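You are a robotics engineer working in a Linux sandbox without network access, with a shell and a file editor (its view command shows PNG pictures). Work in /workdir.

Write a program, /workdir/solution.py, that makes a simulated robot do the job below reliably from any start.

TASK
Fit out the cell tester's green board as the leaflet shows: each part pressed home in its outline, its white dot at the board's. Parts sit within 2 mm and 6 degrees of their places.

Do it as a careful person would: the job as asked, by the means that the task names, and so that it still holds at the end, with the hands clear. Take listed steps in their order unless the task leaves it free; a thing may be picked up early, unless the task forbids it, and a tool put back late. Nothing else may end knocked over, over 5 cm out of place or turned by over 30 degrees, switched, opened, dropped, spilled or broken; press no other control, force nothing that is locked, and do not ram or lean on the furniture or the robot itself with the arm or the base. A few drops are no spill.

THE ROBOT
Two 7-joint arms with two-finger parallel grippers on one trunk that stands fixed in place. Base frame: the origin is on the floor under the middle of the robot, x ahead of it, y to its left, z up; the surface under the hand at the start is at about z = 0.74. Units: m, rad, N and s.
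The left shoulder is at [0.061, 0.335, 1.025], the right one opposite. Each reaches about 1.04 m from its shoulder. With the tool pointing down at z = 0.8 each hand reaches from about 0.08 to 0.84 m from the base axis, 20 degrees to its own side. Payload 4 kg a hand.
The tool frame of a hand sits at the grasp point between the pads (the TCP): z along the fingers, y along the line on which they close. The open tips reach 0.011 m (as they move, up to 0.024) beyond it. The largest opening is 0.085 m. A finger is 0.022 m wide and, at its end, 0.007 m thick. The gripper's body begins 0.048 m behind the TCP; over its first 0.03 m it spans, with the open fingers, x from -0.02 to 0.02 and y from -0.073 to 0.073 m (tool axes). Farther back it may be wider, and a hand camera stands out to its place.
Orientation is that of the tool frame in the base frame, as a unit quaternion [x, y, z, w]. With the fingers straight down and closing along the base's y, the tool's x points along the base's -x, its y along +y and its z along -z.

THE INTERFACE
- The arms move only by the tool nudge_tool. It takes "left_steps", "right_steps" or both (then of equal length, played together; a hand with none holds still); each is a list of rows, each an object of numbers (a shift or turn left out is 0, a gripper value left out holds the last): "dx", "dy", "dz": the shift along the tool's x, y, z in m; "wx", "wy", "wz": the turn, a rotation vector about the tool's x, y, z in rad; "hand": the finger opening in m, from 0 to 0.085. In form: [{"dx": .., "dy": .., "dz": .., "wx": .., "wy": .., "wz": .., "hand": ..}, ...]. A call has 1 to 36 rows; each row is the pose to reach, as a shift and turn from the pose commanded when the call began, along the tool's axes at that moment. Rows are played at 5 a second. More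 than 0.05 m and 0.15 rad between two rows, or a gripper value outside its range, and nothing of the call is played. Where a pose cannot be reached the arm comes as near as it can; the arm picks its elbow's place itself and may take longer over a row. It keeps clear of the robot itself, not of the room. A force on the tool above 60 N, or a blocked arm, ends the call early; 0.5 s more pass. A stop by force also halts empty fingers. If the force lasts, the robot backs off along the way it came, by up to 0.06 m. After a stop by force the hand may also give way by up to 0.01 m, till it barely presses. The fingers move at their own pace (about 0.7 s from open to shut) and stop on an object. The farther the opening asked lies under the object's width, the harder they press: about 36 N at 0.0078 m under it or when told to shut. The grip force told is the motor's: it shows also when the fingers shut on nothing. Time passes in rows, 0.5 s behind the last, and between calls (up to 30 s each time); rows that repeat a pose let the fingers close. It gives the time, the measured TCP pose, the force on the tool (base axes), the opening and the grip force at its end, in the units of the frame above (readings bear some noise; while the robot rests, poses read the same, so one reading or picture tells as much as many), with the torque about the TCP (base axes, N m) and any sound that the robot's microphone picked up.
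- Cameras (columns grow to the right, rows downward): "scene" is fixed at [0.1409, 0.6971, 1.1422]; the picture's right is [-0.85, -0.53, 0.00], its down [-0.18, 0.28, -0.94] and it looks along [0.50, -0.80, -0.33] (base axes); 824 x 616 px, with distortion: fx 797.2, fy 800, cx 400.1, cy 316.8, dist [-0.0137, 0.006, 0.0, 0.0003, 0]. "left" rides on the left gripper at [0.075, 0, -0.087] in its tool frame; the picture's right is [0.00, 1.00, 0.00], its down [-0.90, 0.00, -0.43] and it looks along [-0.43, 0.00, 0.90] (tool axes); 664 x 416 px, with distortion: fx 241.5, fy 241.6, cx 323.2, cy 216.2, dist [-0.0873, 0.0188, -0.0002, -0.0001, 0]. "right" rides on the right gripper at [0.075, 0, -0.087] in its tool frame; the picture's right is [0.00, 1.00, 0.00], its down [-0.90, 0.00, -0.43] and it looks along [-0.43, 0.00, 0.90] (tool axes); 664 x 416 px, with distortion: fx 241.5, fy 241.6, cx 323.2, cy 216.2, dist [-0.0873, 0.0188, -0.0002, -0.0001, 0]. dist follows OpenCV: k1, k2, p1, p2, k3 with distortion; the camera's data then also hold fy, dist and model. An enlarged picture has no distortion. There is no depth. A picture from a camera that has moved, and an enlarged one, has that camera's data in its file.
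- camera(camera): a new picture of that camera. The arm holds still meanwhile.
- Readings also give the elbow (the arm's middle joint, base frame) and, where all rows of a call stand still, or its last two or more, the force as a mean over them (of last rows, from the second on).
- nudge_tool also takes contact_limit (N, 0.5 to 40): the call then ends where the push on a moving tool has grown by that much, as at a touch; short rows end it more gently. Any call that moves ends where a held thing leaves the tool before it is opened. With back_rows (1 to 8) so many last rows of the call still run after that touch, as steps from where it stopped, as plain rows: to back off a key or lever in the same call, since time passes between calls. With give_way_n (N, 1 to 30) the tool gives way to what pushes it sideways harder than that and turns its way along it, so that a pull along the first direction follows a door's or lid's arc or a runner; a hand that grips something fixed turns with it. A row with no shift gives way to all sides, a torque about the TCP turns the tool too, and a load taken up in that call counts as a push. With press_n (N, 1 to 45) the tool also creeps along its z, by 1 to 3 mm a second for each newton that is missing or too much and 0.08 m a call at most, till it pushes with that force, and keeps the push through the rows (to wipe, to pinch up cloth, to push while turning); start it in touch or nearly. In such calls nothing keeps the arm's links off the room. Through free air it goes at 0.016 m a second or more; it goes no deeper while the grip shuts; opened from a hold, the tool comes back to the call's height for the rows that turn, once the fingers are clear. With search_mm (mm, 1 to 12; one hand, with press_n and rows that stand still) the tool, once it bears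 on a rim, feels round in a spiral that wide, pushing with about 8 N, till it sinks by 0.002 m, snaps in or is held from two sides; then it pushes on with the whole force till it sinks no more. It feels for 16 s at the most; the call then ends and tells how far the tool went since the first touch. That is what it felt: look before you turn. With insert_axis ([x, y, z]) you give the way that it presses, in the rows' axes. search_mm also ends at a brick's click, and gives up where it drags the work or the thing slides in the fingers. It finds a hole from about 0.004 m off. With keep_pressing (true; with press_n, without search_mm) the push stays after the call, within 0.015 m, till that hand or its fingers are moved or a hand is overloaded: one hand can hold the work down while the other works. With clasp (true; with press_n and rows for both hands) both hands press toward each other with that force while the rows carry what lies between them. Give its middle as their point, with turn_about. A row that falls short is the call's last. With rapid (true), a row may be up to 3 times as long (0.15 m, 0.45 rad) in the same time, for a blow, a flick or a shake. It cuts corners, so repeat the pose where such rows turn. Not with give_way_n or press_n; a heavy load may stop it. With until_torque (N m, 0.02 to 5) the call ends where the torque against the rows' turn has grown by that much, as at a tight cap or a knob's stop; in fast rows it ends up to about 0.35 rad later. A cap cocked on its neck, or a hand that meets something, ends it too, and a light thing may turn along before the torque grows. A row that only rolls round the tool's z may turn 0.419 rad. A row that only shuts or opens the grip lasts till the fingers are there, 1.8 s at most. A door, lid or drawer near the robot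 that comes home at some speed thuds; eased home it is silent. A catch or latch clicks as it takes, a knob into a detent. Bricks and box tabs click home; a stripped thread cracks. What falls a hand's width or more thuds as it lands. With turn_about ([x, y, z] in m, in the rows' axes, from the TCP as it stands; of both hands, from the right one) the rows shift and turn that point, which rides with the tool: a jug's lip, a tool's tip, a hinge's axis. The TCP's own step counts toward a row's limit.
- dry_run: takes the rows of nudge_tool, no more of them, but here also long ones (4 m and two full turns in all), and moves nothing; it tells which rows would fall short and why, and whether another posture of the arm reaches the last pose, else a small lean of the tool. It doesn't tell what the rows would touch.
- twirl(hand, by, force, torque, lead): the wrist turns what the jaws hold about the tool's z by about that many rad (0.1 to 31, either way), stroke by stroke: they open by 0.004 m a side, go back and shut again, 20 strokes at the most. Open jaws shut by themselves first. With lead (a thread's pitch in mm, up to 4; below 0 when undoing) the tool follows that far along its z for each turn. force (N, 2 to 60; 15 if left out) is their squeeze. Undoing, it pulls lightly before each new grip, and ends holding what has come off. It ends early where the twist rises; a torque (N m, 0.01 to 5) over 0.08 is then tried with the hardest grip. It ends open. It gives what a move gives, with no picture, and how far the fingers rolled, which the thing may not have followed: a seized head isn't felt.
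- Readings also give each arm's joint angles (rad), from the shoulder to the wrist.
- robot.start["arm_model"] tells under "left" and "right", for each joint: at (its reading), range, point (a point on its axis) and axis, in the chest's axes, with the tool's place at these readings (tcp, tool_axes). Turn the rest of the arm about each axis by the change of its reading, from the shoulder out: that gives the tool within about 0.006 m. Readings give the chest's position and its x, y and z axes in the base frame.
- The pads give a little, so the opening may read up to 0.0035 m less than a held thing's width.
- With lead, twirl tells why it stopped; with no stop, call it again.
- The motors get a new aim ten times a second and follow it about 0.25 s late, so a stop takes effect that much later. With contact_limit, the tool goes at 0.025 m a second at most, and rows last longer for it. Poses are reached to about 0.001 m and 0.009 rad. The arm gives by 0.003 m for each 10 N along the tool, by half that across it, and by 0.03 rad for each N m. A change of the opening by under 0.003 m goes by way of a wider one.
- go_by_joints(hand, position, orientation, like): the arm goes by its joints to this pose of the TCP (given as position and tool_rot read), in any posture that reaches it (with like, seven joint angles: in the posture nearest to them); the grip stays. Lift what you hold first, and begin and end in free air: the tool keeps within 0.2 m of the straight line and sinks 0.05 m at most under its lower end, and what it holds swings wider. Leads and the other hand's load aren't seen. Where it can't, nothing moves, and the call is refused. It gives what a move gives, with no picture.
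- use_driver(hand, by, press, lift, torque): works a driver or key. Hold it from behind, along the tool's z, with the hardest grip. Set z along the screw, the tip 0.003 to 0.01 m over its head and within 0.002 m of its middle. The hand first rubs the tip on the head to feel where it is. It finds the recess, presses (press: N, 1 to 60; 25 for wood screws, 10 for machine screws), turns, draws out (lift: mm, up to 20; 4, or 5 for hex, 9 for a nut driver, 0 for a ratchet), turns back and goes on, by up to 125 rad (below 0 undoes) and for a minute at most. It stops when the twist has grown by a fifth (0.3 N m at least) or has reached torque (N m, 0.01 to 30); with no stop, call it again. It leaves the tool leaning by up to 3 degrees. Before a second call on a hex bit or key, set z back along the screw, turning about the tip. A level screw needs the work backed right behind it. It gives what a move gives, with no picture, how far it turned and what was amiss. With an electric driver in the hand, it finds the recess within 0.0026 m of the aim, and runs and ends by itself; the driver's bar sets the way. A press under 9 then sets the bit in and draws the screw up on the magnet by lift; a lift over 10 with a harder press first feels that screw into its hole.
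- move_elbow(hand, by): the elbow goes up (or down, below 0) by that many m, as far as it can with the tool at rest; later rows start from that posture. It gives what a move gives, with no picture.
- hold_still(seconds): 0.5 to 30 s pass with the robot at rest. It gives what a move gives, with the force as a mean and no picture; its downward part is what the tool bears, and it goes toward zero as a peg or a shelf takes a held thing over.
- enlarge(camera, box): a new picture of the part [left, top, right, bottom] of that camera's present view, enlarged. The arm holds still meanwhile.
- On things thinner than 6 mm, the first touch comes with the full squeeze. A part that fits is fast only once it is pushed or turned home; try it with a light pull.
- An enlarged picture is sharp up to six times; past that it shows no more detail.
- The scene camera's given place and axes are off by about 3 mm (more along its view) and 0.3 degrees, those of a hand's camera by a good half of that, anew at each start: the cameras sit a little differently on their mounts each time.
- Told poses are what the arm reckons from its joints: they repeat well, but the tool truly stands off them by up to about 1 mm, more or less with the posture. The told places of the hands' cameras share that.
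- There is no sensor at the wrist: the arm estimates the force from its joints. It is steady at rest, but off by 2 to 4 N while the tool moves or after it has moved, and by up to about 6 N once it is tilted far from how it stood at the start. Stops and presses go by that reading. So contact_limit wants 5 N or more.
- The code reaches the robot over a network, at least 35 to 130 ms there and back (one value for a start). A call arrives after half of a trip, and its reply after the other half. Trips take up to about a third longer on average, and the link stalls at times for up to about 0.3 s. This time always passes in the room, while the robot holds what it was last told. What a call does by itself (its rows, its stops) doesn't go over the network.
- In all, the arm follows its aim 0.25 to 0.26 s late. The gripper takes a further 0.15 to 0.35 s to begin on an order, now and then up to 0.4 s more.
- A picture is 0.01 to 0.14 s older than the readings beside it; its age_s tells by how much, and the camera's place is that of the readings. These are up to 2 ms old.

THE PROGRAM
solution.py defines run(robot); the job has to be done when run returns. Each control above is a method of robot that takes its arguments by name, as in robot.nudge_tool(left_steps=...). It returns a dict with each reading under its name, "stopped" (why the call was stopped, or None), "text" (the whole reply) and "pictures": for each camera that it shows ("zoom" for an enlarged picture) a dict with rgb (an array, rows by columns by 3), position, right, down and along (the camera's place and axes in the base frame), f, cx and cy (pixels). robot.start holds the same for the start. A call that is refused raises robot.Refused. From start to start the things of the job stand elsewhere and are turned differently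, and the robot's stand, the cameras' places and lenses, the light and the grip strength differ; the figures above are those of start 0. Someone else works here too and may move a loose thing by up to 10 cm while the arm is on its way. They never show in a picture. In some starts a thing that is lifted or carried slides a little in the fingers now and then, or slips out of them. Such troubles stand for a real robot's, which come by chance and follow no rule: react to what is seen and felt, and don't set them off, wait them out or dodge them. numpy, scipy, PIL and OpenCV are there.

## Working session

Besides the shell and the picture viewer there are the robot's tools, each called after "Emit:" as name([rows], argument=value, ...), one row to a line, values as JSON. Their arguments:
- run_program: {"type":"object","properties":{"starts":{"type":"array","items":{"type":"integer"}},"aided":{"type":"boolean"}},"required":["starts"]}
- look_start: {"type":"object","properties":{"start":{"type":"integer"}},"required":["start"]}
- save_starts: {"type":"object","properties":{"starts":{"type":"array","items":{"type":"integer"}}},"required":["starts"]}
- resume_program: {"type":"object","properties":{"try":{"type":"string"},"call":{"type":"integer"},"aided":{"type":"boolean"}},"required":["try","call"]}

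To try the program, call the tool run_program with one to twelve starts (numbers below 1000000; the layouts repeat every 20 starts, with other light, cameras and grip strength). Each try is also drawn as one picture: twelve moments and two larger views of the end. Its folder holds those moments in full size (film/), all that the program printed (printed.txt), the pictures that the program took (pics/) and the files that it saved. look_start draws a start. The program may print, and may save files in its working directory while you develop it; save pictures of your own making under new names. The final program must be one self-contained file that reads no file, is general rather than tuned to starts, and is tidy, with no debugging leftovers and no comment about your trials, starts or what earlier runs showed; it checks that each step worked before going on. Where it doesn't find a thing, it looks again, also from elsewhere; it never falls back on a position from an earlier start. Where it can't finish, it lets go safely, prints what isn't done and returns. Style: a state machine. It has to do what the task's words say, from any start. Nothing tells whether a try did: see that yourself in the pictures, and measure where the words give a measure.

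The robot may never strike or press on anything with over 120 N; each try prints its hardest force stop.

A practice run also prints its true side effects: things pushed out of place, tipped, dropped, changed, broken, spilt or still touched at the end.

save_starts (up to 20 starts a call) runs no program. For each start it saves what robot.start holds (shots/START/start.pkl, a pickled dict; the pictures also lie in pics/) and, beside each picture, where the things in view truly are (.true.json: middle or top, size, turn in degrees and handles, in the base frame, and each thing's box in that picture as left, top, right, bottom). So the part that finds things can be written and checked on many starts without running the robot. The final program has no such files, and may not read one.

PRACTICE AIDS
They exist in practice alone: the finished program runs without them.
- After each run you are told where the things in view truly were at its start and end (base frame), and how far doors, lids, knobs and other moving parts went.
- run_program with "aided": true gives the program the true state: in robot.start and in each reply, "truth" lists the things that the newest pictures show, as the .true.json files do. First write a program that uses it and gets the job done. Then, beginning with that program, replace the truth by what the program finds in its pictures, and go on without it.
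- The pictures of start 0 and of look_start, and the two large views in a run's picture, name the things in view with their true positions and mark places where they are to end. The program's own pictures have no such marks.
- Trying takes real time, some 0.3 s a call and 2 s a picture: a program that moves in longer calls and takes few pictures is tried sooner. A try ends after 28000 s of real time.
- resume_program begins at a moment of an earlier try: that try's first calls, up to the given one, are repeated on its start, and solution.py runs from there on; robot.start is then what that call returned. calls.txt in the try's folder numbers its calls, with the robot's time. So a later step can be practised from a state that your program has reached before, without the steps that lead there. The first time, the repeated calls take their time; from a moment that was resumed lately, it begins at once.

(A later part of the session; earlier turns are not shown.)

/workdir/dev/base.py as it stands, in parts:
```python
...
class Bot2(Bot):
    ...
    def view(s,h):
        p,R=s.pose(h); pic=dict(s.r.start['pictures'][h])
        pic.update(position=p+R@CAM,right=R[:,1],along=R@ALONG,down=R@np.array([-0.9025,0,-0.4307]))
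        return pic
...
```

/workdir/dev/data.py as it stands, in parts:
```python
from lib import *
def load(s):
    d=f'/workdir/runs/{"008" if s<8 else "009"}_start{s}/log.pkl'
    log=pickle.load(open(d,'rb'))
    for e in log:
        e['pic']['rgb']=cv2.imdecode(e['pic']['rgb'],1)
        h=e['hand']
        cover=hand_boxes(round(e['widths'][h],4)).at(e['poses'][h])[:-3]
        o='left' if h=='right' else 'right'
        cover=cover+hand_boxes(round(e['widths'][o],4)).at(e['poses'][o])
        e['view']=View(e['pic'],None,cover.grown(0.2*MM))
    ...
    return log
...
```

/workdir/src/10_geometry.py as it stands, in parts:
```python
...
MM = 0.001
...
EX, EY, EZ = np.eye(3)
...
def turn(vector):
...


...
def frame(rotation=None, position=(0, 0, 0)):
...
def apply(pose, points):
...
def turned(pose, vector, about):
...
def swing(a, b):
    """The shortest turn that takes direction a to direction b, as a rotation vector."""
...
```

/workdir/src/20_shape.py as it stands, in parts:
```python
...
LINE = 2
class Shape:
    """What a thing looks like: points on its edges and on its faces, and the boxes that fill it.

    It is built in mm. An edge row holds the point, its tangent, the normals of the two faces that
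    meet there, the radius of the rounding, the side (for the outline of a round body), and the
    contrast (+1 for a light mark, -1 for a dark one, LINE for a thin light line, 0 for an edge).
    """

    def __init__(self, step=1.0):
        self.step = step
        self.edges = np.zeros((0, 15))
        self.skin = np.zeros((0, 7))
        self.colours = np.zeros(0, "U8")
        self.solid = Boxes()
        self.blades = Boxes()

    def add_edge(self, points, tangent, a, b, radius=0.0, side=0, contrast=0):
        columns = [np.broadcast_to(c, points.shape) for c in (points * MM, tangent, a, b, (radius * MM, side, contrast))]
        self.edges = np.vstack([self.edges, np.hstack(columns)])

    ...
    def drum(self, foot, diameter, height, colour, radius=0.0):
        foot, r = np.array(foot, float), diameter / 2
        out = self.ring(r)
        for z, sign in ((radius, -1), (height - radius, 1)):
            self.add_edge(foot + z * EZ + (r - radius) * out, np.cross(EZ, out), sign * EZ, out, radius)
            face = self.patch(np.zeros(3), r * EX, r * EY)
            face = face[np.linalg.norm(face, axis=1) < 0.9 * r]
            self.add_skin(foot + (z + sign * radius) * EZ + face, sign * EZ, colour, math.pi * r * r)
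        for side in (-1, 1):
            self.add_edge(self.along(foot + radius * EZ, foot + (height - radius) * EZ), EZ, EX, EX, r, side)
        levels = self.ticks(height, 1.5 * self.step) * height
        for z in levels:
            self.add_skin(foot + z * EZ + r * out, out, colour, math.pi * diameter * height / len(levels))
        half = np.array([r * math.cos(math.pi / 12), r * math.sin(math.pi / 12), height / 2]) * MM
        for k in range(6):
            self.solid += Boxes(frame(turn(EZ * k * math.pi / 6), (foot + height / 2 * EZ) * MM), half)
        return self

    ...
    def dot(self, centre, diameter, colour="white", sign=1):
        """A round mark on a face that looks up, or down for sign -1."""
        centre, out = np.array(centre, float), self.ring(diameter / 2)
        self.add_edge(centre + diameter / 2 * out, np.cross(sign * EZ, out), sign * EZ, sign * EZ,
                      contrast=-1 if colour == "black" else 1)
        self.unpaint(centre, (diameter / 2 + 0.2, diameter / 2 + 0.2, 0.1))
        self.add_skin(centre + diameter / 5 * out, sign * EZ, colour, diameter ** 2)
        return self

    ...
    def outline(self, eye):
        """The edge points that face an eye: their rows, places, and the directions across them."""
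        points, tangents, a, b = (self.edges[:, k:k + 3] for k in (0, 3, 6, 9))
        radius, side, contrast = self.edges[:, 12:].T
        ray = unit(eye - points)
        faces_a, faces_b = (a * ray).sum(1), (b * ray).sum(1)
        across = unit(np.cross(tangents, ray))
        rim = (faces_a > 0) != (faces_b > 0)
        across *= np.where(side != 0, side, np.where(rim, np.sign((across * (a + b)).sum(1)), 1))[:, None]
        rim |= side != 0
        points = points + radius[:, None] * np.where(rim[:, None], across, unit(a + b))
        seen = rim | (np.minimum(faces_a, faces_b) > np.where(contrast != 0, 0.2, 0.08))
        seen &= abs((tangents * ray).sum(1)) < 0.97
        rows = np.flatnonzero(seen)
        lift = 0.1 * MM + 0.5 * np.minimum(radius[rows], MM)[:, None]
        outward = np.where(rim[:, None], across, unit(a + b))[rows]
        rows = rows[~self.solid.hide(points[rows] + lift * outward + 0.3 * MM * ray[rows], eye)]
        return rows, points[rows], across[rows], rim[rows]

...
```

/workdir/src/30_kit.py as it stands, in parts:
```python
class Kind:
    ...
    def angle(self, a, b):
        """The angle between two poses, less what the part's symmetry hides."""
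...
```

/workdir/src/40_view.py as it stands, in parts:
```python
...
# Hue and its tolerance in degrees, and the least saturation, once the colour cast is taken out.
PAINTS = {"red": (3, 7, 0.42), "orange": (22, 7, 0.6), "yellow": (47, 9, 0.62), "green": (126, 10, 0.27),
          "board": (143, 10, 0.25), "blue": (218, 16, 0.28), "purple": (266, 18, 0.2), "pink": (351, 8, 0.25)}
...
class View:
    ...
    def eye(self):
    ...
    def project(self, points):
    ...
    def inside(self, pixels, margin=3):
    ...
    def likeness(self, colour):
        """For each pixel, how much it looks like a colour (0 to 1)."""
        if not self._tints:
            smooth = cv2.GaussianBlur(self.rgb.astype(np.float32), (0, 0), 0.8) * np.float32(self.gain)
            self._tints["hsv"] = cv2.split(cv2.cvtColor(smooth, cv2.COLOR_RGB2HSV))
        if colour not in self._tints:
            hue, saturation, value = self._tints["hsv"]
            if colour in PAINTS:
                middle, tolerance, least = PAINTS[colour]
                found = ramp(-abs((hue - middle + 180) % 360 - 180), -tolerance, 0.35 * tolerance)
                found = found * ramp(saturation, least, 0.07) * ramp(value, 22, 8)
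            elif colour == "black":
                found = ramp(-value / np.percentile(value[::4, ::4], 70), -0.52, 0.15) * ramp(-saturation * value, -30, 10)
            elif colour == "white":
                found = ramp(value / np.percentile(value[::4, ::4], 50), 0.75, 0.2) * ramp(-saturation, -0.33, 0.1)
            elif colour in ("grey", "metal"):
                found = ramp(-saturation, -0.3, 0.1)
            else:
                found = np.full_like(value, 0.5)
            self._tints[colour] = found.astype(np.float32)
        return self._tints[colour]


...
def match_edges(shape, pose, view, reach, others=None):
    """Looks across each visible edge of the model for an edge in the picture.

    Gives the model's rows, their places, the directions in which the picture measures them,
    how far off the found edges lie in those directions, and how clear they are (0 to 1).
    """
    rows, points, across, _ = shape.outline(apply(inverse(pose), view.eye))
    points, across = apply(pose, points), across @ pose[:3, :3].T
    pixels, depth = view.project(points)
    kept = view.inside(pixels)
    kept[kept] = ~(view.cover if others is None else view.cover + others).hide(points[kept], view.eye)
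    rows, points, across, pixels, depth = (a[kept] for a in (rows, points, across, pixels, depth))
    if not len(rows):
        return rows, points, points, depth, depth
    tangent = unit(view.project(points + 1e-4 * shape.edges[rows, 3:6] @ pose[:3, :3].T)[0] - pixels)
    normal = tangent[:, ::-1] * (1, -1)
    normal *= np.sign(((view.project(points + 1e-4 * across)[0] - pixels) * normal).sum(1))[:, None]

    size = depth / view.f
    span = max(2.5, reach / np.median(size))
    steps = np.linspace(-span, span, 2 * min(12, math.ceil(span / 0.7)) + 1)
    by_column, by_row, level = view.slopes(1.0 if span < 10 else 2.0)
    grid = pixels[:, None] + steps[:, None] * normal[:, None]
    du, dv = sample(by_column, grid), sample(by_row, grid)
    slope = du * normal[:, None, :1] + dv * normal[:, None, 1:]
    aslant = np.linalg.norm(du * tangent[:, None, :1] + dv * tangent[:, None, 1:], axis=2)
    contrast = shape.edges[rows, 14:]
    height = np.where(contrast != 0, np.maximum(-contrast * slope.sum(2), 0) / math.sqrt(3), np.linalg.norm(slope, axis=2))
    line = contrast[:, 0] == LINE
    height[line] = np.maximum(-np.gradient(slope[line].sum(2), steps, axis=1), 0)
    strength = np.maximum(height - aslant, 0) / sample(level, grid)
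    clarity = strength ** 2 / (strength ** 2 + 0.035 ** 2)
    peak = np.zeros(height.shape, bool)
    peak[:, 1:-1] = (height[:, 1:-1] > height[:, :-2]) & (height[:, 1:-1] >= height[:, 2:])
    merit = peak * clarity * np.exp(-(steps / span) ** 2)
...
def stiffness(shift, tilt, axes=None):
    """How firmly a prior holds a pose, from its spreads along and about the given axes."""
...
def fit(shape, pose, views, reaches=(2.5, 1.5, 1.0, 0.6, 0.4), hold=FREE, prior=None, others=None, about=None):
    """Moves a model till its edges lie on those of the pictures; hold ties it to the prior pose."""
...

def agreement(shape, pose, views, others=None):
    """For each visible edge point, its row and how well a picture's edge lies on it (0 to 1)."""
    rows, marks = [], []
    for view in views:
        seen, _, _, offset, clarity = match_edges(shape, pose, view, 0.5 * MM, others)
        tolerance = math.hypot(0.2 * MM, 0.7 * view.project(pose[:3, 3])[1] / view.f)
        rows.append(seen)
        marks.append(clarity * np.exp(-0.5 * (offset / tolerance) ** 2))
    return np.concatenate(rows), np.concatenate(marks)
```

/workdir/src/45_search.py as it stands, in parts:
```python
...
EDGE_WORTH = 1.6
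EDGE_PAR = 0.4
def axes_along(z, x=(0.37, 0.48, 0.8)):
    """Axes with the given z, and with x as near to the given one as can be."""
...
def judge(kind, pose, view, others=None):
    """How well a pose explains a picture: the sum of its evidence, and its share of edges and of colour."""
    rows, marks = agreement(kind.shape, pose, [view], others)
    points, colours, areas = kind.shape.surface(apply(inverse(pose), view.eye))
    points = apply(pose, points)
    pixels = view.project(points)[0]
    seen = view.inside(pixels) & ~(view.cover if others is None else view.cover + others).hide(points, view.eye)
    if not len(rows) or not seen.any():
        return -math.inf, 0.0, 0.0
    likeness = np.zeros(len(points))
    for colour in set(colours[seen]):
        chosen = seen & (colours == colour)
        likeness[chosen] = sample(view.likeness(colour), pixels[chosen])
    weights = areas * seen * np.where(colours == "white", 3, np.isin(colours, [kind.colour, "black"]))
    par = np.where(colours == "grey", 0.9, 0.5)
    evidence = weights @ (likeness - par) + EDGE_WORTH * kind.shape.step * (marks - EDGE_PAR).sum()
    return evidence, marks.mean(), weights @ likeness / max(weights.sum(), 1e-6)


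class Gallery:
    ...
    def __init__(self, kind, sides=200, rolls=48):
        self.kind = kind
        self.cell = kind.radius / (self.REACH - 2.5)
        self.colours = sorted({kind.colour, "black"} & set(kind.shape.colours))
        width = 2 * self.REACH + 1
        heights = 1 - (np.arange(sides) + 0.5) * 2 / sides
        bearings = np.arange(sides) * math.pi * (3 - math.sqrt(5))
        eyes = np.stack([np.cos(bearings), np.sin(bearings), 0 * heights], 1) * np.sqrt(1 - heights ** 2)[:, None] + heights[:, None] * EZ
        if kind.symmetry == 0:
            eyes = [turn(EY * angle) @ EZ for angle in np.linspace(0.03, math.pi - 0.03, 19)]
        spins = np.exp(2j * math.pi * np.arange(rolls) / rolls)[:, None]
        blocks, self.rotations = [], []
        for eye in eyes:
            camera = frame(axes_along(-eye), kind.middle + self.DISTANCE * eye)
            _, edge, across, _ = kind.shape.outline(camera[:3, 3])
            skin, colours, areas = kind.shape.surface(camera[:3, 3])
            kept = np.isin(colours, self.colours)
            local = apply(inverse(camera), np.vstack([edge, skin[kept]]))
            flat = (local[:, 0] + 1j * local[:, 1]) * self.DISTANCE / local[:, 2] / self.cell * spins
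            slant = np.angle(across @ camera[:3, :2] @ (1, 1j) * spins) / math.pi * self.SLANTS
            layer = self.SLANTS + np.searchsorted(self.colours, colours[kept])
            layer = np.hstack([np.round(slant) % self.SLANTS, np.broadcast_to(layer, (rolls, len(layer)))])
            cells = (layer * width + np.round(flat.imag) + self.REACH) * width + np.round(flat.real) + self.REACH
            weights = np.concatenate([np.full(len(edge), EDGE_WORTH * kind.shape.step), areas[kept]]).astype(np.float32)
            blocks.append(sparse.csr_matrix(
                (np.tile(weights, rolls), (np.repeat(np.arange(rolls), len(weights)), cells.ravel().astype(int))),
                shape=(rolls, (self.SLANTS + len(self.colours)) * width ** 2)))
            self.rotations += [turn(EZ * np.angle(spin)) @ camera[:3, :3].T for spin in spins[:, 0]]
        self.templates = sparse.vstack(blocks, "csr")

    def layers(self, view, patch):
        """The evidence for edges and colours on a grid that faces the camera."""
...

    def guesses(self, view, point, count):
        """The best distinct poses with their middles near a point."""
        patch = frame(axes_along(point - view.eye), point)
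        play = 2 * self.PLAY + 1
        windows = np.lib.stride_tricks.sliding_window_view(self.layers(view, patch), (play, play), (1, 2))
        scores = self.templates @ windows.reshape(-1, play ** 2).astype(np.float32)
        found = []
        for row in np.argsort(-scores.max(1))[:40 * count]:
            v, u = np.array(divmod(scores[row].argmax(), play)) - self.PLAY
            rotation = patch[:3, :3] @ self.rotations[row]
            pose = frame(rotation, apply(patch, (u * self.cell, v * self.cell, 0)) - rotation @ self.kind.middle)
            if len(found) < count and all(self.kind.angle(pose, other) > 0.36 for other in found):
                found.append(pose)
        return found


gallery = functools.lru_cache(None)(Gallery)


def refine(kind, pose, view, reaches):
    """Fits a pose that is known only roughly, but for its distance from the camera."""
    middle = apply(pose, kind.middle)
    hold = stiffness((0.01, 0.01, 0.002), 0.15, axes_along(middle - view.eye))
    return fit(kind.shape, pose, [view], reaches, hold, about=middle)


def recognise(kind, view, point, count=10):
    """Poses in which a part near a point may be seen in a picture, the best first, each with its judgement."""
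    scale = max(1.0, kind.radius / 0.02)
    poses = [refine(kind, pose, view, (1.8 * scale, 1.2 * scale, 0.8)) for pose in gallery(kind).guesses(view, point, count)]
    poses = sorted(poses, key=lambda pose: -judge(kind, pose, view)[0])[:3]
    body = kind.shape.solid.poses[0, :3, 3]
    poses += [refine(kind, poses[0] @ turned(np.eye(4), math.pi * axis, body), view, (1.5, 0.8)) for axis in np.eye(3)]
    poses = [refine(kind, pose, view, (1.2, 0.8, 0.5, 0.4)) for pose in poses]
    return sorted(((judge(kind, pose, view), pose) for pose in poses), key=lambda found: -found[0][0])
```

```bash
cd /workdir && sed -i 's/"green": (126, 10, 0.27)/"green": (108, 28, 0.27)/' src/40_view.py && sed -i 's/-tolerance, 0.35 \* tolerance)/-tolerance, 3)/' src/40_view.py && python dev/t2.py processor,radio,display,card,relay,fuse,buzzer,knob
```

```text
0 processor sc -65 ed 0.29 co 0.70 margin 3 d [ 1.33 -7.47  7.68] tilt 78/0 dyaw -9 t 1.4 0.74 BAD
0 card sc 64 ed 0.49 co 0.66 margin 59 d [  0.15  -3.11 -12.14] tilt 21/0 dyaw 5 t 0.7 0.38 BAD
0 card sc 68 ed 0.53 co 0.89 margin 11 d [ -1.94   2.5  -15.78] tilt 50/0 dyaw 4 t 0.0 0.38 BAD
0 radio sc 383 ed 0.61 co 0.93 margin 111 d [ 2.83 -0.46 -2.41] tilt 49/0 dyaw -9 t 0.8 0.49 BAD
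0 card sc 163 ed 0.47 co 0.94 margin 87 d [  6.33  -1.63 -11.14] tilt 5/4 dyaw 2 t 0.0 0.37 BAD
0 display sc 563 ed 0.67 co 0.83 margin 93 d [ 1.02 -5.12 -5.4 ] tilt 24/1 dyaw -0 t 1.1 0.57 BAD
0 relay sc 328 ed 0.81 co 0.85 margin 0 d [ 0.41 -3.12 -3.  ] tilt 90/90 dyaw -180 t 0.0 0.34 BAD
0 card sc 86 ed 0.59 co 0.46 margin 67 d [ -0.17  -3.19 -12.53] tilt 48/4 dyaw -3 t 0.0 0.38 BAD
1 processor sc -41 ed 0.30 co 0.67 margin 2 d [ 5.73  1.47 11.41] tilt 97/15 dyaw -152 t 0.0 0.80 BAD
1 card sc 77 ed 0.55 co 0.63 margin 23 d [  1.66  -3.66 -13.74] tilt 10/0 dyaw 2 t 0.0 0.34 BAD
1 card sc 124 ed 0.58 co 0.89 margin 70 d [  0.05   2.36 -12.64] tilt 2/0 dyaw -0 t 0.0 0.33 BAD
1 display sc 618 ed 0.52 co 0.94 margin 63 d [ 5.42 -0.28 -6.48] tilt 40/0 dyaw -9 t 0.0 0.51 BAD
1 card sc 48 ed 0.47 co 0.68 margin 30 d [ -0.37  -0.6  -12.84] tilt 41/0 dyaw -7 t 0.0 0.37 BAD
2 relay sc 310 ed 0.81 co 0.83 margin 0 d [-1.28  2.25  3.34] tilt 90/90 dyaw 180 t 0.0 0.31 BAD
2 radio sc 395 ed 0.73 co 0.81 margin 25 d [-0.56  1.02  1.7 ] tilt 0/0 dyaw -180 t 0.0 0.45 BAD
2 processor sc 52 ed 0.40 co 0.65 margin 13 d [-10.09  -9.85  10.82] tilt 100/0 dyaw 157 t 0.0 0.69 BAD
2 card sc 89 ed 0.64 co 0.64 margin 31 d [ -0.16   0.69 -11.96] tilt 5/0 dyaw 0 t 0.0 0.34 BAD
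2 card sc 111 ed 0.59 co 0.69 margin 54 d [ -1.13   6.18 -10.15] tilt 15/0 dyaw 2 t 0.0 0.34 BAD
2 display sc 760 ed 0.70 co 0.96 margin 120 d [ 0.54 -2.31 -2.59] tilt 27/14 dyaw -6 t 0.0 0.50 BAD
2 radio sc 80 ed 0.37 co 0.79 margin 64 d [-2.76 -4.67 -0.85] tilt 22/0 dyaw 3 t 0.0 0.44 BAD
2 card sc 64 ed 0.53 co 0.47 margin 21 d [ -1.3   -2.09 -14.19] tilt 144/0 dyaw -12 t 0.0 0.34 BAD
3 processor sc 94 ed 0.44 co 0.52 margin 3 d [ 1.31 -0.9   5.62] tilt 158/0 dyaw -5 t 0.0 0.78 BAD
3 card sc 33 ed 0.46 co 0.55 margin 6 d [ -1.16   0.09 -14.26] tilt 50/0 dyaw 6 t 0.0 0.38 BAD
3 card sc 47 ed 0.41 co 0.80 margin 47 d [ -4.19   6.24 -11.84] tilt 17/0 dyaw 4 t 0.0 0.38 BAD
4 relay sc 152 ed 0.65 co 0.77 margin 1 d [ 0.78  0.94 -4.92] tilt 30/0 dyaw -90 t 0.0 0.26 BAD
4 processor sc 79 ed 0.41 co 0.65 margin 6 d [-6.71  2.87  5.87] tilt 76/15 dyaw -51 t 0.0 0.67 BAD
4 card sc 21 ed 0.43 co 0.58 margin 5 d [  1.36  -8.2  -20.99] tilt 43/0 dyaw 13 t 0.0 0.33 BAD
4 card sc 61 ed 0.50 co 0.58 margin 11 d [ -2.24   2.71 -16.22] tilt 140/0 dyaw -4 t 0.0 0.32 BAD
4 display sc 239 ed 0.43 co 0.79 margin 5 d [-0.12  3.93  0.51] tilt 128/0 dyaw 16 t 0.0 0.46 BAD
4 card sc 66 ed 0.54 co 0.46 margin 9 d [ -0.8   -4.69 -13.24] tilt 139/0 dyaw -2 t 0.0 0.35 BAD
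5 card sc 118 ed 0.46 co 0.94 margin 62 d [ 2.3  -4.75 -6.43] tilt 5/0 dyaw -0 t 0.0 0.33 BAD
5 card sc 111 ed 0.54 co 0.84 margin 104 d [  3.06  -0.43 -10.72] tilt 3/0 dyaw 0 t 0.0 0.34 BAD
5 display sc 520 ed 0.72 co 0.76 margin 82 d [ 0.86 -0.15 -7.06] tilt 8/0 dyaw 1 t 0.0 0.51 BAD
5 radio sc 329 ed 0.55 co 0.96 margin 96 d [ 1.41 -0.96 -2.36] tilt 7/0 dyaw 0 t 0.0 0.40 BAD
5 card sc 6 ed 0.43 co 0.41 margin 2 d [  2.43  -6.47 -13.29] tilt 95/0 dyaw -56 t 0.0 0.34 BAD
6 processor sc 7 ed 0.34 co 0.64 margin 11 d [-11.49   0.34   5.15] tilt 124/0 dyaw 144 t 0.0 0.71 BAD
6 card sc 103 ed 0.65 co 0.75 margin 53 d [ -1.65  -0.03 -14.5 ] tilt 6/0 dyaw 0 t 0.0 0.34 BAD
6 card sc 89 ed 0.52 co 0.85 margin 52 d [ -4.1    4.15 -12.19] tilt 21/0 dyaw 3 t 0.0 0.35 BAD
6 display sc 145 ed 0.37 co 0.75 margin 15 d [ 5.48  5.03 -0.54] tilt 100/6 dyaw -142 t 0.0 0.52 BAD
7 processor sc 157 ed 0.44 co 0.63 margin 16 d [ 10.09   2.41 -16.11] tilt 137/15 dyaw -22 t 0.0 0.72 BAD
7 card sc 66 ed 0.58 co 0.43 margin 10 d [  2.89   2.44 -13.43] tilt 83/0 dyaw 21 t 0.0 0.35 BAD
7 card sc 110 ed 0.57 co 0.84 margin 42 d [  0.57   4.43 -11.19] tilt 12/0 dyaw 2 t 0.0 0.35 BAD
7 display sc 462 ed 0.39 co 0.94 margin 12 d [-1.25 -1.18  5.85] tilt 175/0 dyaw -179 t 0.0 0.47 BAD
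7 card sc 50 ed 0.52 co 0.42 margin 18 d [ -0.32  -3.82 -12.29] tilt 51/0 dyaw -10 t 0.0 0.33 BAD
8 processor sc 26 ed 0.38 co 0.55 margin 19 d [-5.68 -0.89 10.9 ] tilt 158/0 dyaw -7 t 0.0 0.69 BAD
8 card sc 17 ed 0.47 co 0.34 margin 8 d [  1.94  -4.31 -14.57] tilt 125/0 dyaw -9 t 0.0 0.32 BAD
8 card sc 111 ed 0.61 co 0.71 margin 26 d [  1.15   2.4  -14.91] tilt 6/0 dyaw 0 t 0.0 0.32 BAD
8 display sc 796 ed 0.71 co 0.98 margin 7 d [-0.43  4.72 -8.46] tilt 4/0 dyaw 1 t 0.0 0.46 BAD
8 relay sc 271 ed 0.75 co 0.78 margin 0 d [-1.13  0.98 -0.97] tilt 89/90 dyaw -180 t 0.0 0.29 BAD
8 card sc 176 ed 0.47 co 0.95 margin 131 d [ 3.98  1.98 -8.56] tilt 1/0 dyaw 0 t 0.0 0.31 BAD
8 card sc 82 ed 0.57 co 0.53 margin 50 d [ -0.4    1.39 -14.38] tilt 26/0 dyaw -2 t 0.0 0.33 BAD
9 processor sc 403 ed 0.42 co 0.82 margin 251 d [  6.42  -4.   -15.13] tilt 23/0 dyaw -4 t 0.0 0.71 BAD
9 card sc 89 ed 0.59 co 0.57 margin 59 d [  0.82  -2.26 -16.61] tilt 15/0 dyaw 1 t 0.0 0.33 BAD
9 card sc 92 ed 0.55 co 0.70 margin 58 d [  0.65   3.66 -13.  ] tilt 19/0 dyaw 2 t 0.0 0.32 BAD
9 buzzer sc 136 ed 0.60 co 0.96 margin 1 d [ 1.69 -0.34  5.41] tilt 179/0 dyaw 0 t 0.0 0.32 BAD
9 display sc 8 ed 0.31 co 0.66 margin 8 d [-7.48  3.12  0.54] tilt 111/0 dyaw 25 t 0.0 0.46 BAD
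9 card sc 77 ed 0.53 co 0.63 margin 48 d [ -2.61   0.35 -10.38] tilt 11/0 dyaw -1 t 0.0 0.33 BAD
10 processor sc 7 ed 0.35 co 0.61 margin 9 d [-8.09 -5.82 10.03] tilt 120/0 dyaw 140 t 0.0 0.69 BAD
10 card sc 47 ed 0.51 co 0.44 margin 10 d [  0.72   1.64 -13.92] tilt 73/0 dyaw 9 t 0.0 0.34 BAD
10 card sc 113 ed 0.60 co 0.68 margin 84 d [ -0.57   3.28 -14.4 ] tilt 16/0 dyaw 2 t 0.0 0.33 BAD
10 display sc 695 ed 0.59 co 0.98 margin 45 d [ 3.41  4.95 -9.25] tilt 12/0 dyaw -2 t 0.0 0.46 BAD
10 radio sc 127 ed 0.39 co 0.74 margin 57 d [ 6.55  7.06 12.58] tilt 8/0 dyaw 0 t 0.0 0.43 BAD
10 card sc 66 ed 0.54 co 0.54 margin 61 d [  1.13  -1.92 -14.51] tilt 16/0 dyaw -2 t 0.0 0.31 BAD
11 processor sc -67 ed 0.31 co 0.61 margin 4 d [ 5.78  3.69 13.79] tilt 95/12 dyaw -19 t 0.0 0.70 BAD
11 card sc 83 ed 0.64 co 0.60 margin 42 d [  1.68   2.17 -13.45] tilt 6/0 dyaw 0 t 0.0 0.33 BAD
11 card sc 123 ed 0.59 co 0.84 margin 67 d [  0.27   6.73 -11.36] tilt 3/0 dyaw -0 t 0.0 0.32 BAD
11 display sc 578 ed 0.46 co 0.94 margin 10 d [ 1.93  0.53 -2.66] tilt 144/0 dyaw 1 t 0.0 0.43 BAD
11 card sc 64 ed 0.54 co 0.60 margin 25 d [  2.87  -0.9  -13.42] tilt 24/0 dyaw -1 t 0.0 0.30 BAD
12 relay sc -21 ed 0.41 co 0.43 margin 0 d [ 0.46  3.13 -3.84] tilt 163/0 dyaw -2 t 0.0 0.24 BAD
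12 processor sc -32 ed 0.33 co 0.57 margin 14 d [ -7.25  10.23 -21.56] tilt 151/15 dyaw 14 t 0.0 0.72 BAD
12 card sc 38 ed 0.46 co 0.56 margin 6 d [  0.19  -1.94 -13.9 ] tilt 151/0 dyaw -2 t 0.0 0.32 BAD
12 card sc 111 ed 0.56 co 0.84 margin 77 d [ -1.95   2.92 -10.85] tilt 8/0 dyaw -0 t 0.0 0.33 BAD
12 fuse sc 131 ed 0.53 co 0.85 margin 36 d [-1.1  -5.61  9.42] tilt 85/86 dyaw 5 t 0.0 0.23 BAD
13 processor sc 57 ed 0.38 co 0.65 margin 29 d [-1.49 15.7  -8.94] tilt 134/0 dyaw 155 t 0.0 0.66 BAD
13 card sc 79 ed 0.54 co 0.74 margin 75 d [ -0.1    0.66 -15.63] tilt 9/0 dyaw 0 t 0.0 0.33 BAD
13 card sc 97 ed 0.56 co 0.70 margin 41 d [ -0.65   4.03 -12.04] tilt 17/0 dyaw 2 t 0.0 0.33 BAD
13 display sc 568 ed 0.49 co 0.93 margin 82 d [ 6.31 -2.87 -6.87] tilt 48/0 dyaw 12 t 0.0 0.49 BAD
14 processor sc 573 ed 0.61 co 0.86 margin 208 d [-2.6  -1.2   1.56] tilt 21/0 dyaw -0 t 0.0 0.76 BAD
14 card sc 90 ed 0.63 co 0.70 margin 51 d [ -0.18  -2.36 -11.22] tilt 5/0 dyaw 0 t 0.0 0.34 BAD
14 card sc 99 ed 0.54 co 0.85 margin 71 d [ -2.2    4.73 -13.2 ] tilt 16/0 dyaw 2 t 0.0 0.35 BAD
14 radio sc 110 ed 0.30 co 0.86 margin 52 d [ 9.72 12.61 -7.79] tilt 79/0 dyaw -47 t 0.0 0.45 BAD
14 display sc 600 ed 0.58 co 0.92 margin 36 d [ 1.09  5.04 -1.43] tilt 7/0 dyaw -179 t 0.0 0.46 BAD
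14 card sc 58 ed 0.51 co 0.56 margin 24 d [ -0.39   1.88 -13.2 ] tilt 28/0 dyaw -4 t 0.0 0.32 BAD
15 processor sc -142 ed 0.31 co 0.50 margin 7 d [-5.1   3.09 13.31] tilt 158/0 dyaw -0 t 0.0 0.69 BAD
15 card sc 84 ed 0.61 co 0.61 margin 69 d [-2.47 -2.1  -9.67] tilt 7/0 dyaw 1 t 0.0 0.31 BAD
15 card sc 92 ed 0.54 co 0.70 margin 47 d [ -3.55   1.12 -12.24] tilt 17/0 dyaw 2 t 0.0 0.33 BAD
15 display sc 412 ed 0.33 co 0.89 margin 2 d [  9.7   -0.32 -12.49] tilt 142/0 dyaw 23 t 0.0 0.45 BAD
15 card sc 61 ed 0.54 co 0.44 margin 7 d [  1.8    0.23 -12.75] tilt 51/0 dyaw -9 t 0.0 0.34 BAD
16 processor sc -67 ed 0.30 co 0.63 margin 6 d [-1.79 -7.31  6.86] tilt 118/0 dyaw 154 t 0.0 0.70 BAD
16 relay sc -12 ed 0.25 co 0.62 margin 1 d [-1.51  1.5  -1.93] tilt 121/0 dyaw 176 t 0.0 0.25 BAD
16 card sc 85 ed 0.64 co 0.61 margin 57 d [  2.02  -2.69 -13.06] tilt 2/0 dyaw 1 t 0.0 0.33 BAD
16 card sc 73 ed 0.54 co 0.60 margin 25 d [ -1.77   8.45 -10.89] tilt 78/0 dyaw 12 t 0.0 0.33 BAD
16 card sc 218 ed 0.56 co 0.96 margin 114 d [ 1.82 -2.09 -7.35] tilt 1/0 dyaw 0 t 0.0 0.34 BAD
16 display sc 731 ed 0.63 co 0.96 margin 13 d [  5.1    0.13 -17.88] tilt 13/0 dyaw -3 t 0.0 0.45 BAD
16 card sc 59 ed 0.54 co 0.44 margin 17 d [  1.03  -0.77 -10.49] tilt 51/0 dyaw -9 t 0.0 0.32 BAD
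17 processor sc -138 ed 0.17 co 0.69 margin 9 d [ 2.1  -6.02  0.59] tilt 76/0 dyaw -151 t 0.0 0.73 BAD
17 card sc 98 ed 0.65 co 0.72 margin 56 d [ 1.6   1.08 -9.82] tilt 6/0 dyaw 1 t 0.0 0.35 BAD
17 card sc 106 ed 0.58 co 0.68 margin 44 d [  0.4    4.18 -10.81] tilt 16/0 dyaw 2 t 0.0 0.31 BAD
17 display sc 553 ed 0.58 co 0.85 margin 71 d [ 0.19  1.01 -4.63] tilt 34/0 dyaw -5 t 0.0 0.42 BAD
17 card sc 54 ed 0.53 co 0.43 margin 13 d [-0.76 -3.49 -9.57] tilt 51/0 dyaw -9 t 0.0 0.29 BAD
18 processor sc -47 ed 0.26 co 0.67 margin 22 d [-12.25   4.68   3.83] tilt 48/0 dyaw -18 t 0.0 0.65 BAD
18 card sc 51 ed 0.55 co 0.46 margin 57 d [  3.03   4.4  -13.75] tilt 78/0 dyaw 10 t 0.0 0.32 BAD
18 card sc 132 ed 0.63 co 0.86 margin 70 d [  0.15   7.45 -13.74] tilt 5/0 dyaw -1 t 0.0 0.32 BAD
18 radio sc 166 ed 0.45 co 0.86 margin 43 d [-0.2   1.03  0.9 ] tilt 16/0 dyaw 2 t 0.0 0.42 BAD
18 display sc 598 ed 0.50 co 0.93 margin 2 d [2.05 1.81 0.28] tilt 150/14 dyaw -178 t 0.0 0.44 BAD
18 relay sc 254 ed 0.64 co 0.94 margin 0 d [2.11 2.03 2.27] tilt 90/90 dyaw -85 t 0.0 0.29 BAD
18 card sc 67 ed 0.53 co 0.58 margin 21 d [  1.68   0.72 -12.25] tilt 28/0 dyaw -4 t 0.0 0.33 BAD
19 processor sc -10 ed 0.35 co 0.61 margin 3 d [ 8.94 -3.89 10.22] tilt 107/0 dyaw 121 t 0.0 0.68 BAD
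19 card sc 61 ed 0.57 co 0.32 margin 7 d [  0.66  -0.74 -15.28] tilt 111/0 dyaw -9 t 0.0 0.33 BAD
19 card sc 121 ed 0.62 co 0.66 margin 57 d [  0.52   3.33 -13.4 ] tilt 16/0 dyaw 2 t 0.0 0.34 BAD
19 display sc 303 ed 0.52 co 0.69 margin 74 d [ 2.   -2.6  -4.12] tilt 25/2 dyaw -2 t 0.0 0.47 BAD
19 card sc 84 ed 0.56 co 0.59 margin 37 d [  0.28  -2.38 -10.87] tilt 13/0 dyaw -1 t 0.0 0.33 BAD
112
```

View /workdir/v/a.png

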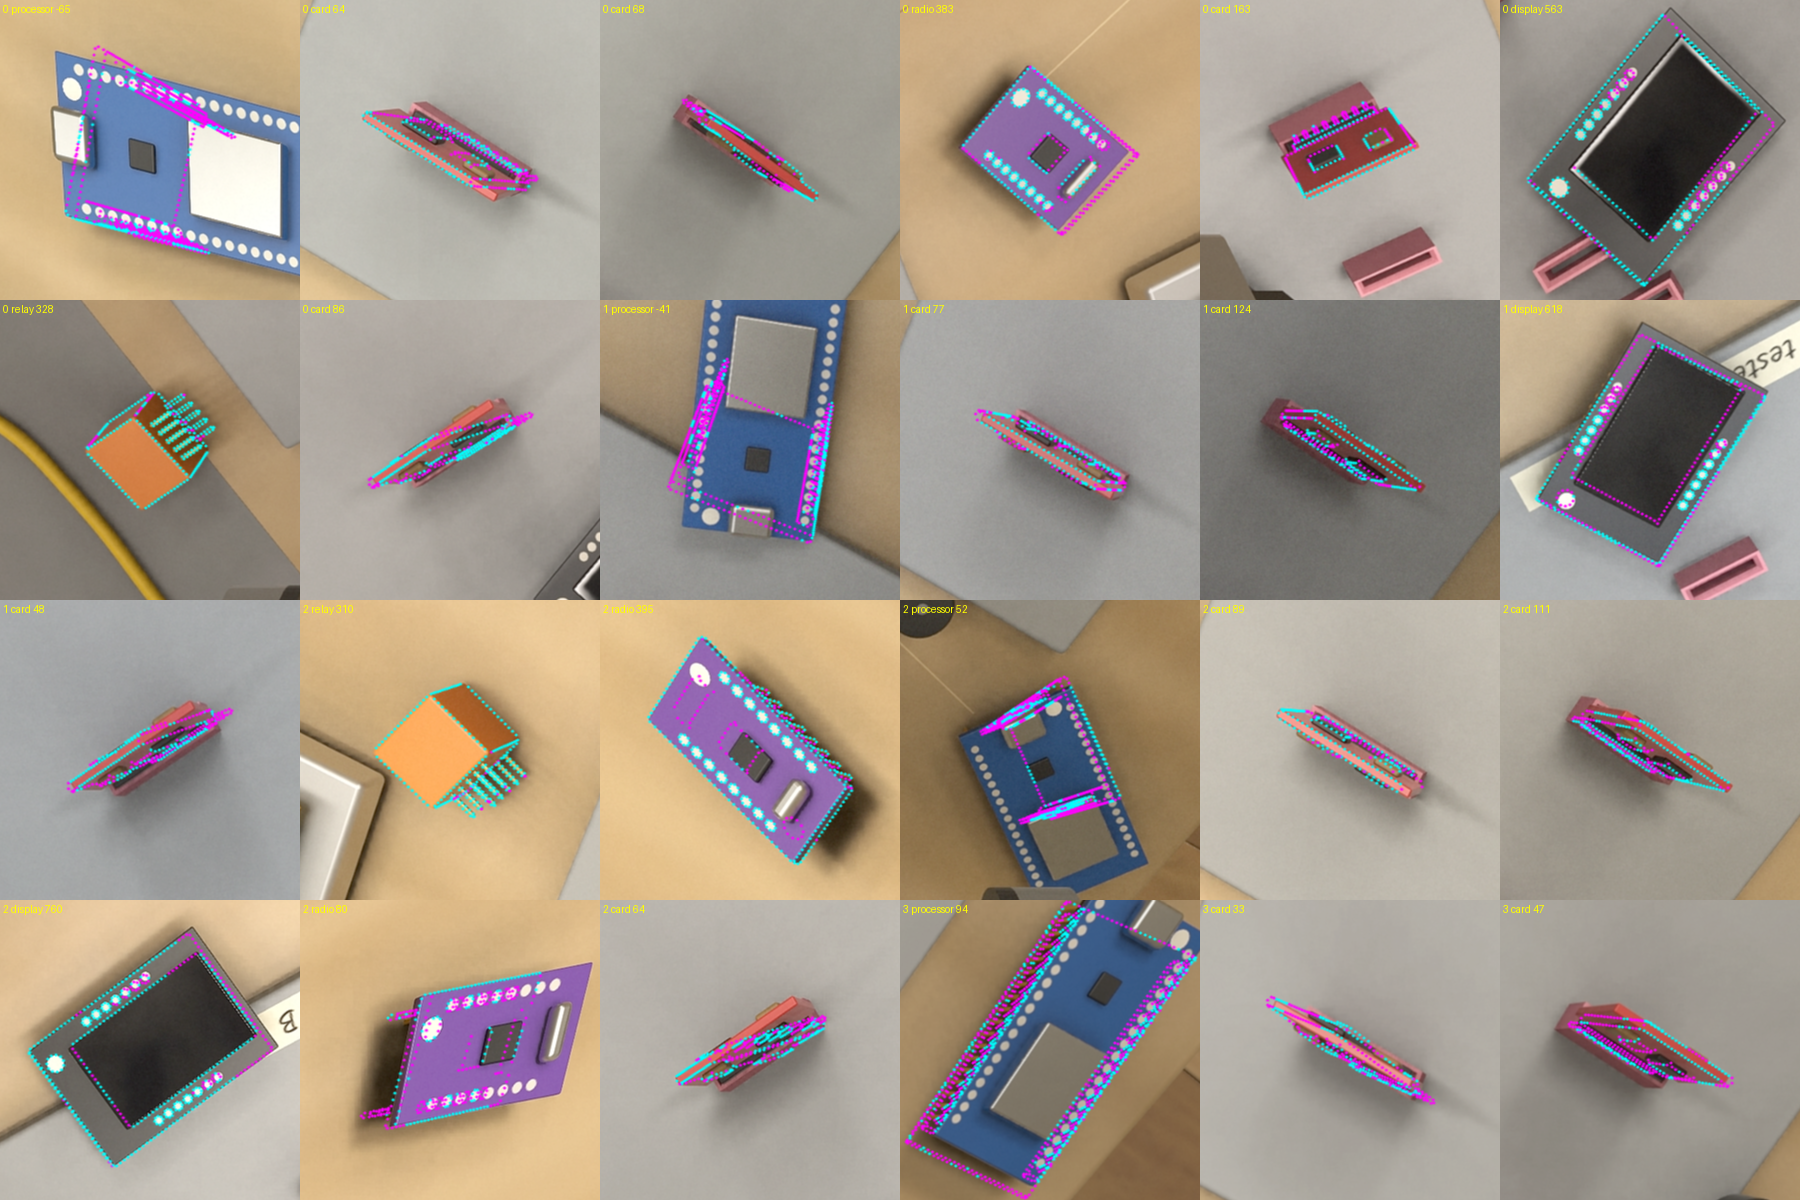

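```bash
cd /workdir && python - <<'E'
s=open('src/20_shape.py').read()
s=s.replace('''    meet there, the radius of the rounding, the side (for the outline of a round body), and the
    contrast (+1 for a light mark, -1 for a dark one, LINE for a thin light line, 0 for an edge).
''','''    meet there, the radius of the rounding, the side (for the outline of a round body), the contrast
    (+1 for a light mark, -1 for a dark one, LINE for a thin light line, 0 for an edge), and whether
    it is a fine detail, which repeats too closely to guide a rough fit.
''')
s=s.replace("np.zeros((0, 15))","np.zeros((0, 16))")
s=s.replace('''    def add_edge(self, points, tangent, a, b, radius=0.0, side=0, contrast=0):
        columns = [np.broadcast_to(c, points.shape) for c in (points * MM, tangent, a, b, (radius * MM, side, contrast))]
        self.edges = np.vstack([self.edges, np.hstack(columns)])''','''    def add_edge(self, points, tangent, a, b, radius=0.0, side=0, contrast=0, fine=False):
        columns = [np.broadcast_to(c, points.shape) for c in (points * MM, tangent, a, b)]
        columns.append(np.tile((radius * MM, side, contrast, fine), (len(points), 1)))
        self.edges = np.vstack([self.edges, np.hstack(columns)])''')
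s=s.replace('''            for side in (-1, 1):
                self.add_edge(line, EZ, EX, EX, 0.38, side)
            self.add_edge(np.array([[x, y, -length]]), EX, -EZ, EY)
            self.add_edge(np.array([[x, y, -length]]), EX, -EZ, -EY)
''','''            for side in (-1, 1):
                self.add_edge(line, EZ, EX, EX, 0.38, side, fine=True)
                self.add_edge(np.array([[x, y, -length]]), EX, -EZ, side * EY, fine=True)
''')
s=s.replace('''contrast=-1 if colour == "black" else 1)''','''contrast=-1 if colour == "black" else 1, fine=diameter < 2)''')
s=s.replace("self.edges[:, 12:].T","self.edges[:, 12:15].T")
open('src/20_shape.py','w').write(s)
s=open('src/40_view.py').read()
s=s.replace("kept = view.inside(pixels)\n","kept = view.inside(pixels) & ((shape.edges[rows, 15] == 0) | (reach < 1.1 * MM))\n")
s=s.replace("shape.edges[rows, 14:]","shape.edges[rows, 14:15]")
s=s[:s.index("def agreement")]+'''def crowding(places, size):
    """For each point of a plane, how many share its square of this size."""
    _, square, counts = np.unique(np.round(places / size) @ (1, 1j), return_inverse=True, return_counts=True)
    return counts[square]


def agreement(shape, pose, view, others=None):
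    """For each visible edge point, its row, the length of edge that it stands for in mm, and how well
    an edge of the picture lies on it (0 to 1)."""
    rows, points, _, offset, clarity = match_edges(shape, pose, view, 0.5 * MM, others)
    size = view.project(pose[:3, 3])[1] / view.f
    lengths = shape.step / crowding(view.project(points)[0] * size, shape.step * MM)
    return rows, lengths, clarity * np.exp(-0.5 * (offset / math.hypot(0.2 * MM, 0.7 * size)) ** 2)


'''
open('src/40_view.py','w').write(s)
s=open('src/45_search.py').read()
s=s.replace("rows, marks = agreement(kind.shape, pose, [view], others)","rows, lengths, marks = agreement(kind.shape, pose, view, others)")
s=s.replace("EDGE_WORTH * kind.shape.step * (marks - EDGE_PAR).sum()","EDGE_WORTH * lengths @ (marks - EDGE_PAR)")
s=s.replace("return evidence, marks.mean(),","return evidence, lengths @ marks / lengths.sum(),")
s=s.replace('''            weights = np.concatenate([np.full(len(edge), EDGE_WORTH * kind.shape.step), areas[kept]]).astype(np.float32)
''','''            lengths = np.minimum(kind.shape.step, self.cell / MM / crowding(local[:len(edge), :2], self.cell))
            weights = np.concatenate([EDGE_WORTH * lengths, areas[kept]]).astype(np.float32)
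''')
s=s.replace('''            self.rotations += [turn(EZ * np.angle(spin)) @ camera[:3, :3].T for spin in spins[:, 0]]
        self.templates = sparse.vstack(blocks, "csr")''','''            rotations.append(turn(np.angle(spins) * EZ) @ camera[:3, :3].T)
        self.templates, self.rotations = sparse.vstack(blocks, "csr"), np.concatenate(rotations)''')
s=s.replace("blocks, self.rotations = [], []","blocks, rotations = [], []")
s=s[:s.index("    def guesses")]+'''    def guesses(self, view, point, count):
        """The best distinct poses with their middles near a point: some that rest on a face, and some free ones."""
        patch = frame(axes_along(point - view.eye), point)
        play = 2 * self.PLAY + 1
        windows = np.lib.stride_tricks.sliding_window_view(self.layers(view, patch), (play, play), (1, 2))
        scores = self.templates @ windows.reshape(-1, play ** 2).astype(np.float32)
        rotations = patch[:3, :3] @ self.rotations
        resting = abs(rotations[:, 2]).max(1) > math.cos(0.22)
        found = []
        for level, limit in ((True, count), (False, 2 * count)):
            for row in np.argsort(-np.where(resting == level, scores.max(1), -np.inf))[:40 * count]:
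                v, u = np.array(divmod(scores[row].argmax(), play)) - self.PLAY
                rotation = levelled(rotations[row]) if level else rotations[row]
                pose = frame(rotation, apply(patch, (u * self.cell, v * self.cell, 0)) - rotation @ self.kind.middle)
                if len(found) < limit and all(self.kind.angle(pose, other) > 0.3 for other in found):
                    found.append(pose)
        return found


gallery = functools.lru_cache(None)(Gallery)


def levelled(rotation):
    """The nearest orientation that has one of its axes upright."""
    k = abs(rotation[2]).argmax()
    return turn(swing(rotation[:, k] * np.sign(rotation[2, k]), EZ)) @ rotation


def refine(kind, pose, view, reaches, tilt=0.15, others=None):
    """Fits a pose that is known only roughly, but for its distance from the camera."""
    middle = apply(pose, kind.middle)
    sight = axes_along(middle - view.eye)
    hold = stiffness((0.01, 0.01, 0.02 * tilt), (tilt, tilt, 0.2), sight)
    return fit(kind.shape, pose, [view], reaches, hold, others=others, about=middle)


def recognise(kind, view, point, count=5, others=None):
    """Poses in which a part near a point may be seen in a picture, the best first, each with its judgement."""
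    def ranked(poses, *stages):
        for reaches, tilt in stages:
            poses = [refine(kind, pose, view, reaches, tilt, others) for pose in poses]
        return sorted(((judge(kind, pose, view, others), pose) for pose in poses), key=lambda found: -found[0][0])

    rough = ((max(1.8, 0.1 * kind.radius / MM), 1.4), 0.02), ((1.2, 0.8), 0.15)
    fine = (1.0, 0.6, 0.4), 0.15
    poses = [pose for _, pose in ranked(gallery(kind).guesses(view, point, count), *rough)[:3]]
    body = kind.shape.solid.poses[0, :3, 3]
    flipped = [poses[0] @ turned(np.eye(4), math.pi * axis, body) for axis in np.eye(3)]
    return ranked(poses + [pose for _, pose in ranked(flipped, *rough)], fine)


'''
open('src/45_search.py','w').write(s)
E
python dev/t2.py processor,radio,display,relay,fuse,buzzer,knob,plug | cut -c1-130
```

```text
4 buzzer sc 129 ed 0.64 co 0.97 margin 1 d [-1.64 -1.22  5.01] tilt 179/0 dyaw 0 t 0.0 0.32 BAD
5 fuse sc 157 ed 0.63 co 0.86 margin 91 d [-2.61  0.36  8.23] tilt 81/86 dyaw -0 t 0.0 0.25 BAD
6 relay sc 312 ed 0.73 co 0.96 margin 0 d [-2.29  0.39 -0.11] tilt 90/90 dyaw 179 t 0.0 0.30 BAD
6 knob sc 114 ed 0.78 co 1.00 margin 92 d [-0.86  1.69  3.82] tilt 6/0 dyaw 0 t 0.0 0.19 BAD
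8 processor sc 598 ed 0.54 co 0.90 margin 401 d [ 3.61 -4.1  -4.63] tilt 4/0 dyaw 2 t 0.0 0.74 BAD
9 buzzer sc 127 ed 0.65 co 0.96 margin 2 d [ 1.67 -0.47  5.6 ] tilt 179/0 dyaw 0 t 0.0 0.34 BAD
10 fuse sc 242 ed 0.85 co 0.99 margin 189 d [ 0.73 -0.66 -7.08] tilt 86/86 dyaw 0 t 0.0 0.24 BAD
12 processor sc 560 ed 0.77 co 0.71 margin 7 d [-0.88  0.67  0.25] tilt 16/15 dyaw 180 t 0.0 0.64 BAD
15 buzzer sc 98 ed 0.91 co 0.70 margin 1 d [-3.79  0.34 -5.17] tilt 10/0 dyaw 0 t 0.0 0.30 BAD
16 buzzer sc 129 ed 0.68 co 0.94 margin 2 d [-1.54  2.71  7.41] tilt 180/0 dyaw 0 t 0.0 0.32 BAD
16 radio sc 505 ed 0.87 co 0.99 margin 113 d [ 0.5  -3.34 -7.3 ] tilt 17/0 dyaw -0 t 0.0 0.36 BAD
18 display sc 600 ed 0.54 co 0.94 margin 18 d [ 2.53  3.68 -4.08] tilt 158/14 dyaw -180 t 0.0 0.43 BAD
18 relay sc 224 ed 0.75 co 0.94 margin 1 d [2.23 1.99 1.92] tilt 90/90 dyaw 93 t 0.0 0.28 BAD
19 display sc 426 ed 0.81 co 0.68 margin 72 d [ 0.78 -0.06  2.01] tilt 9/2 dyaw 0 t 0.0 0.40 BAD
14
```

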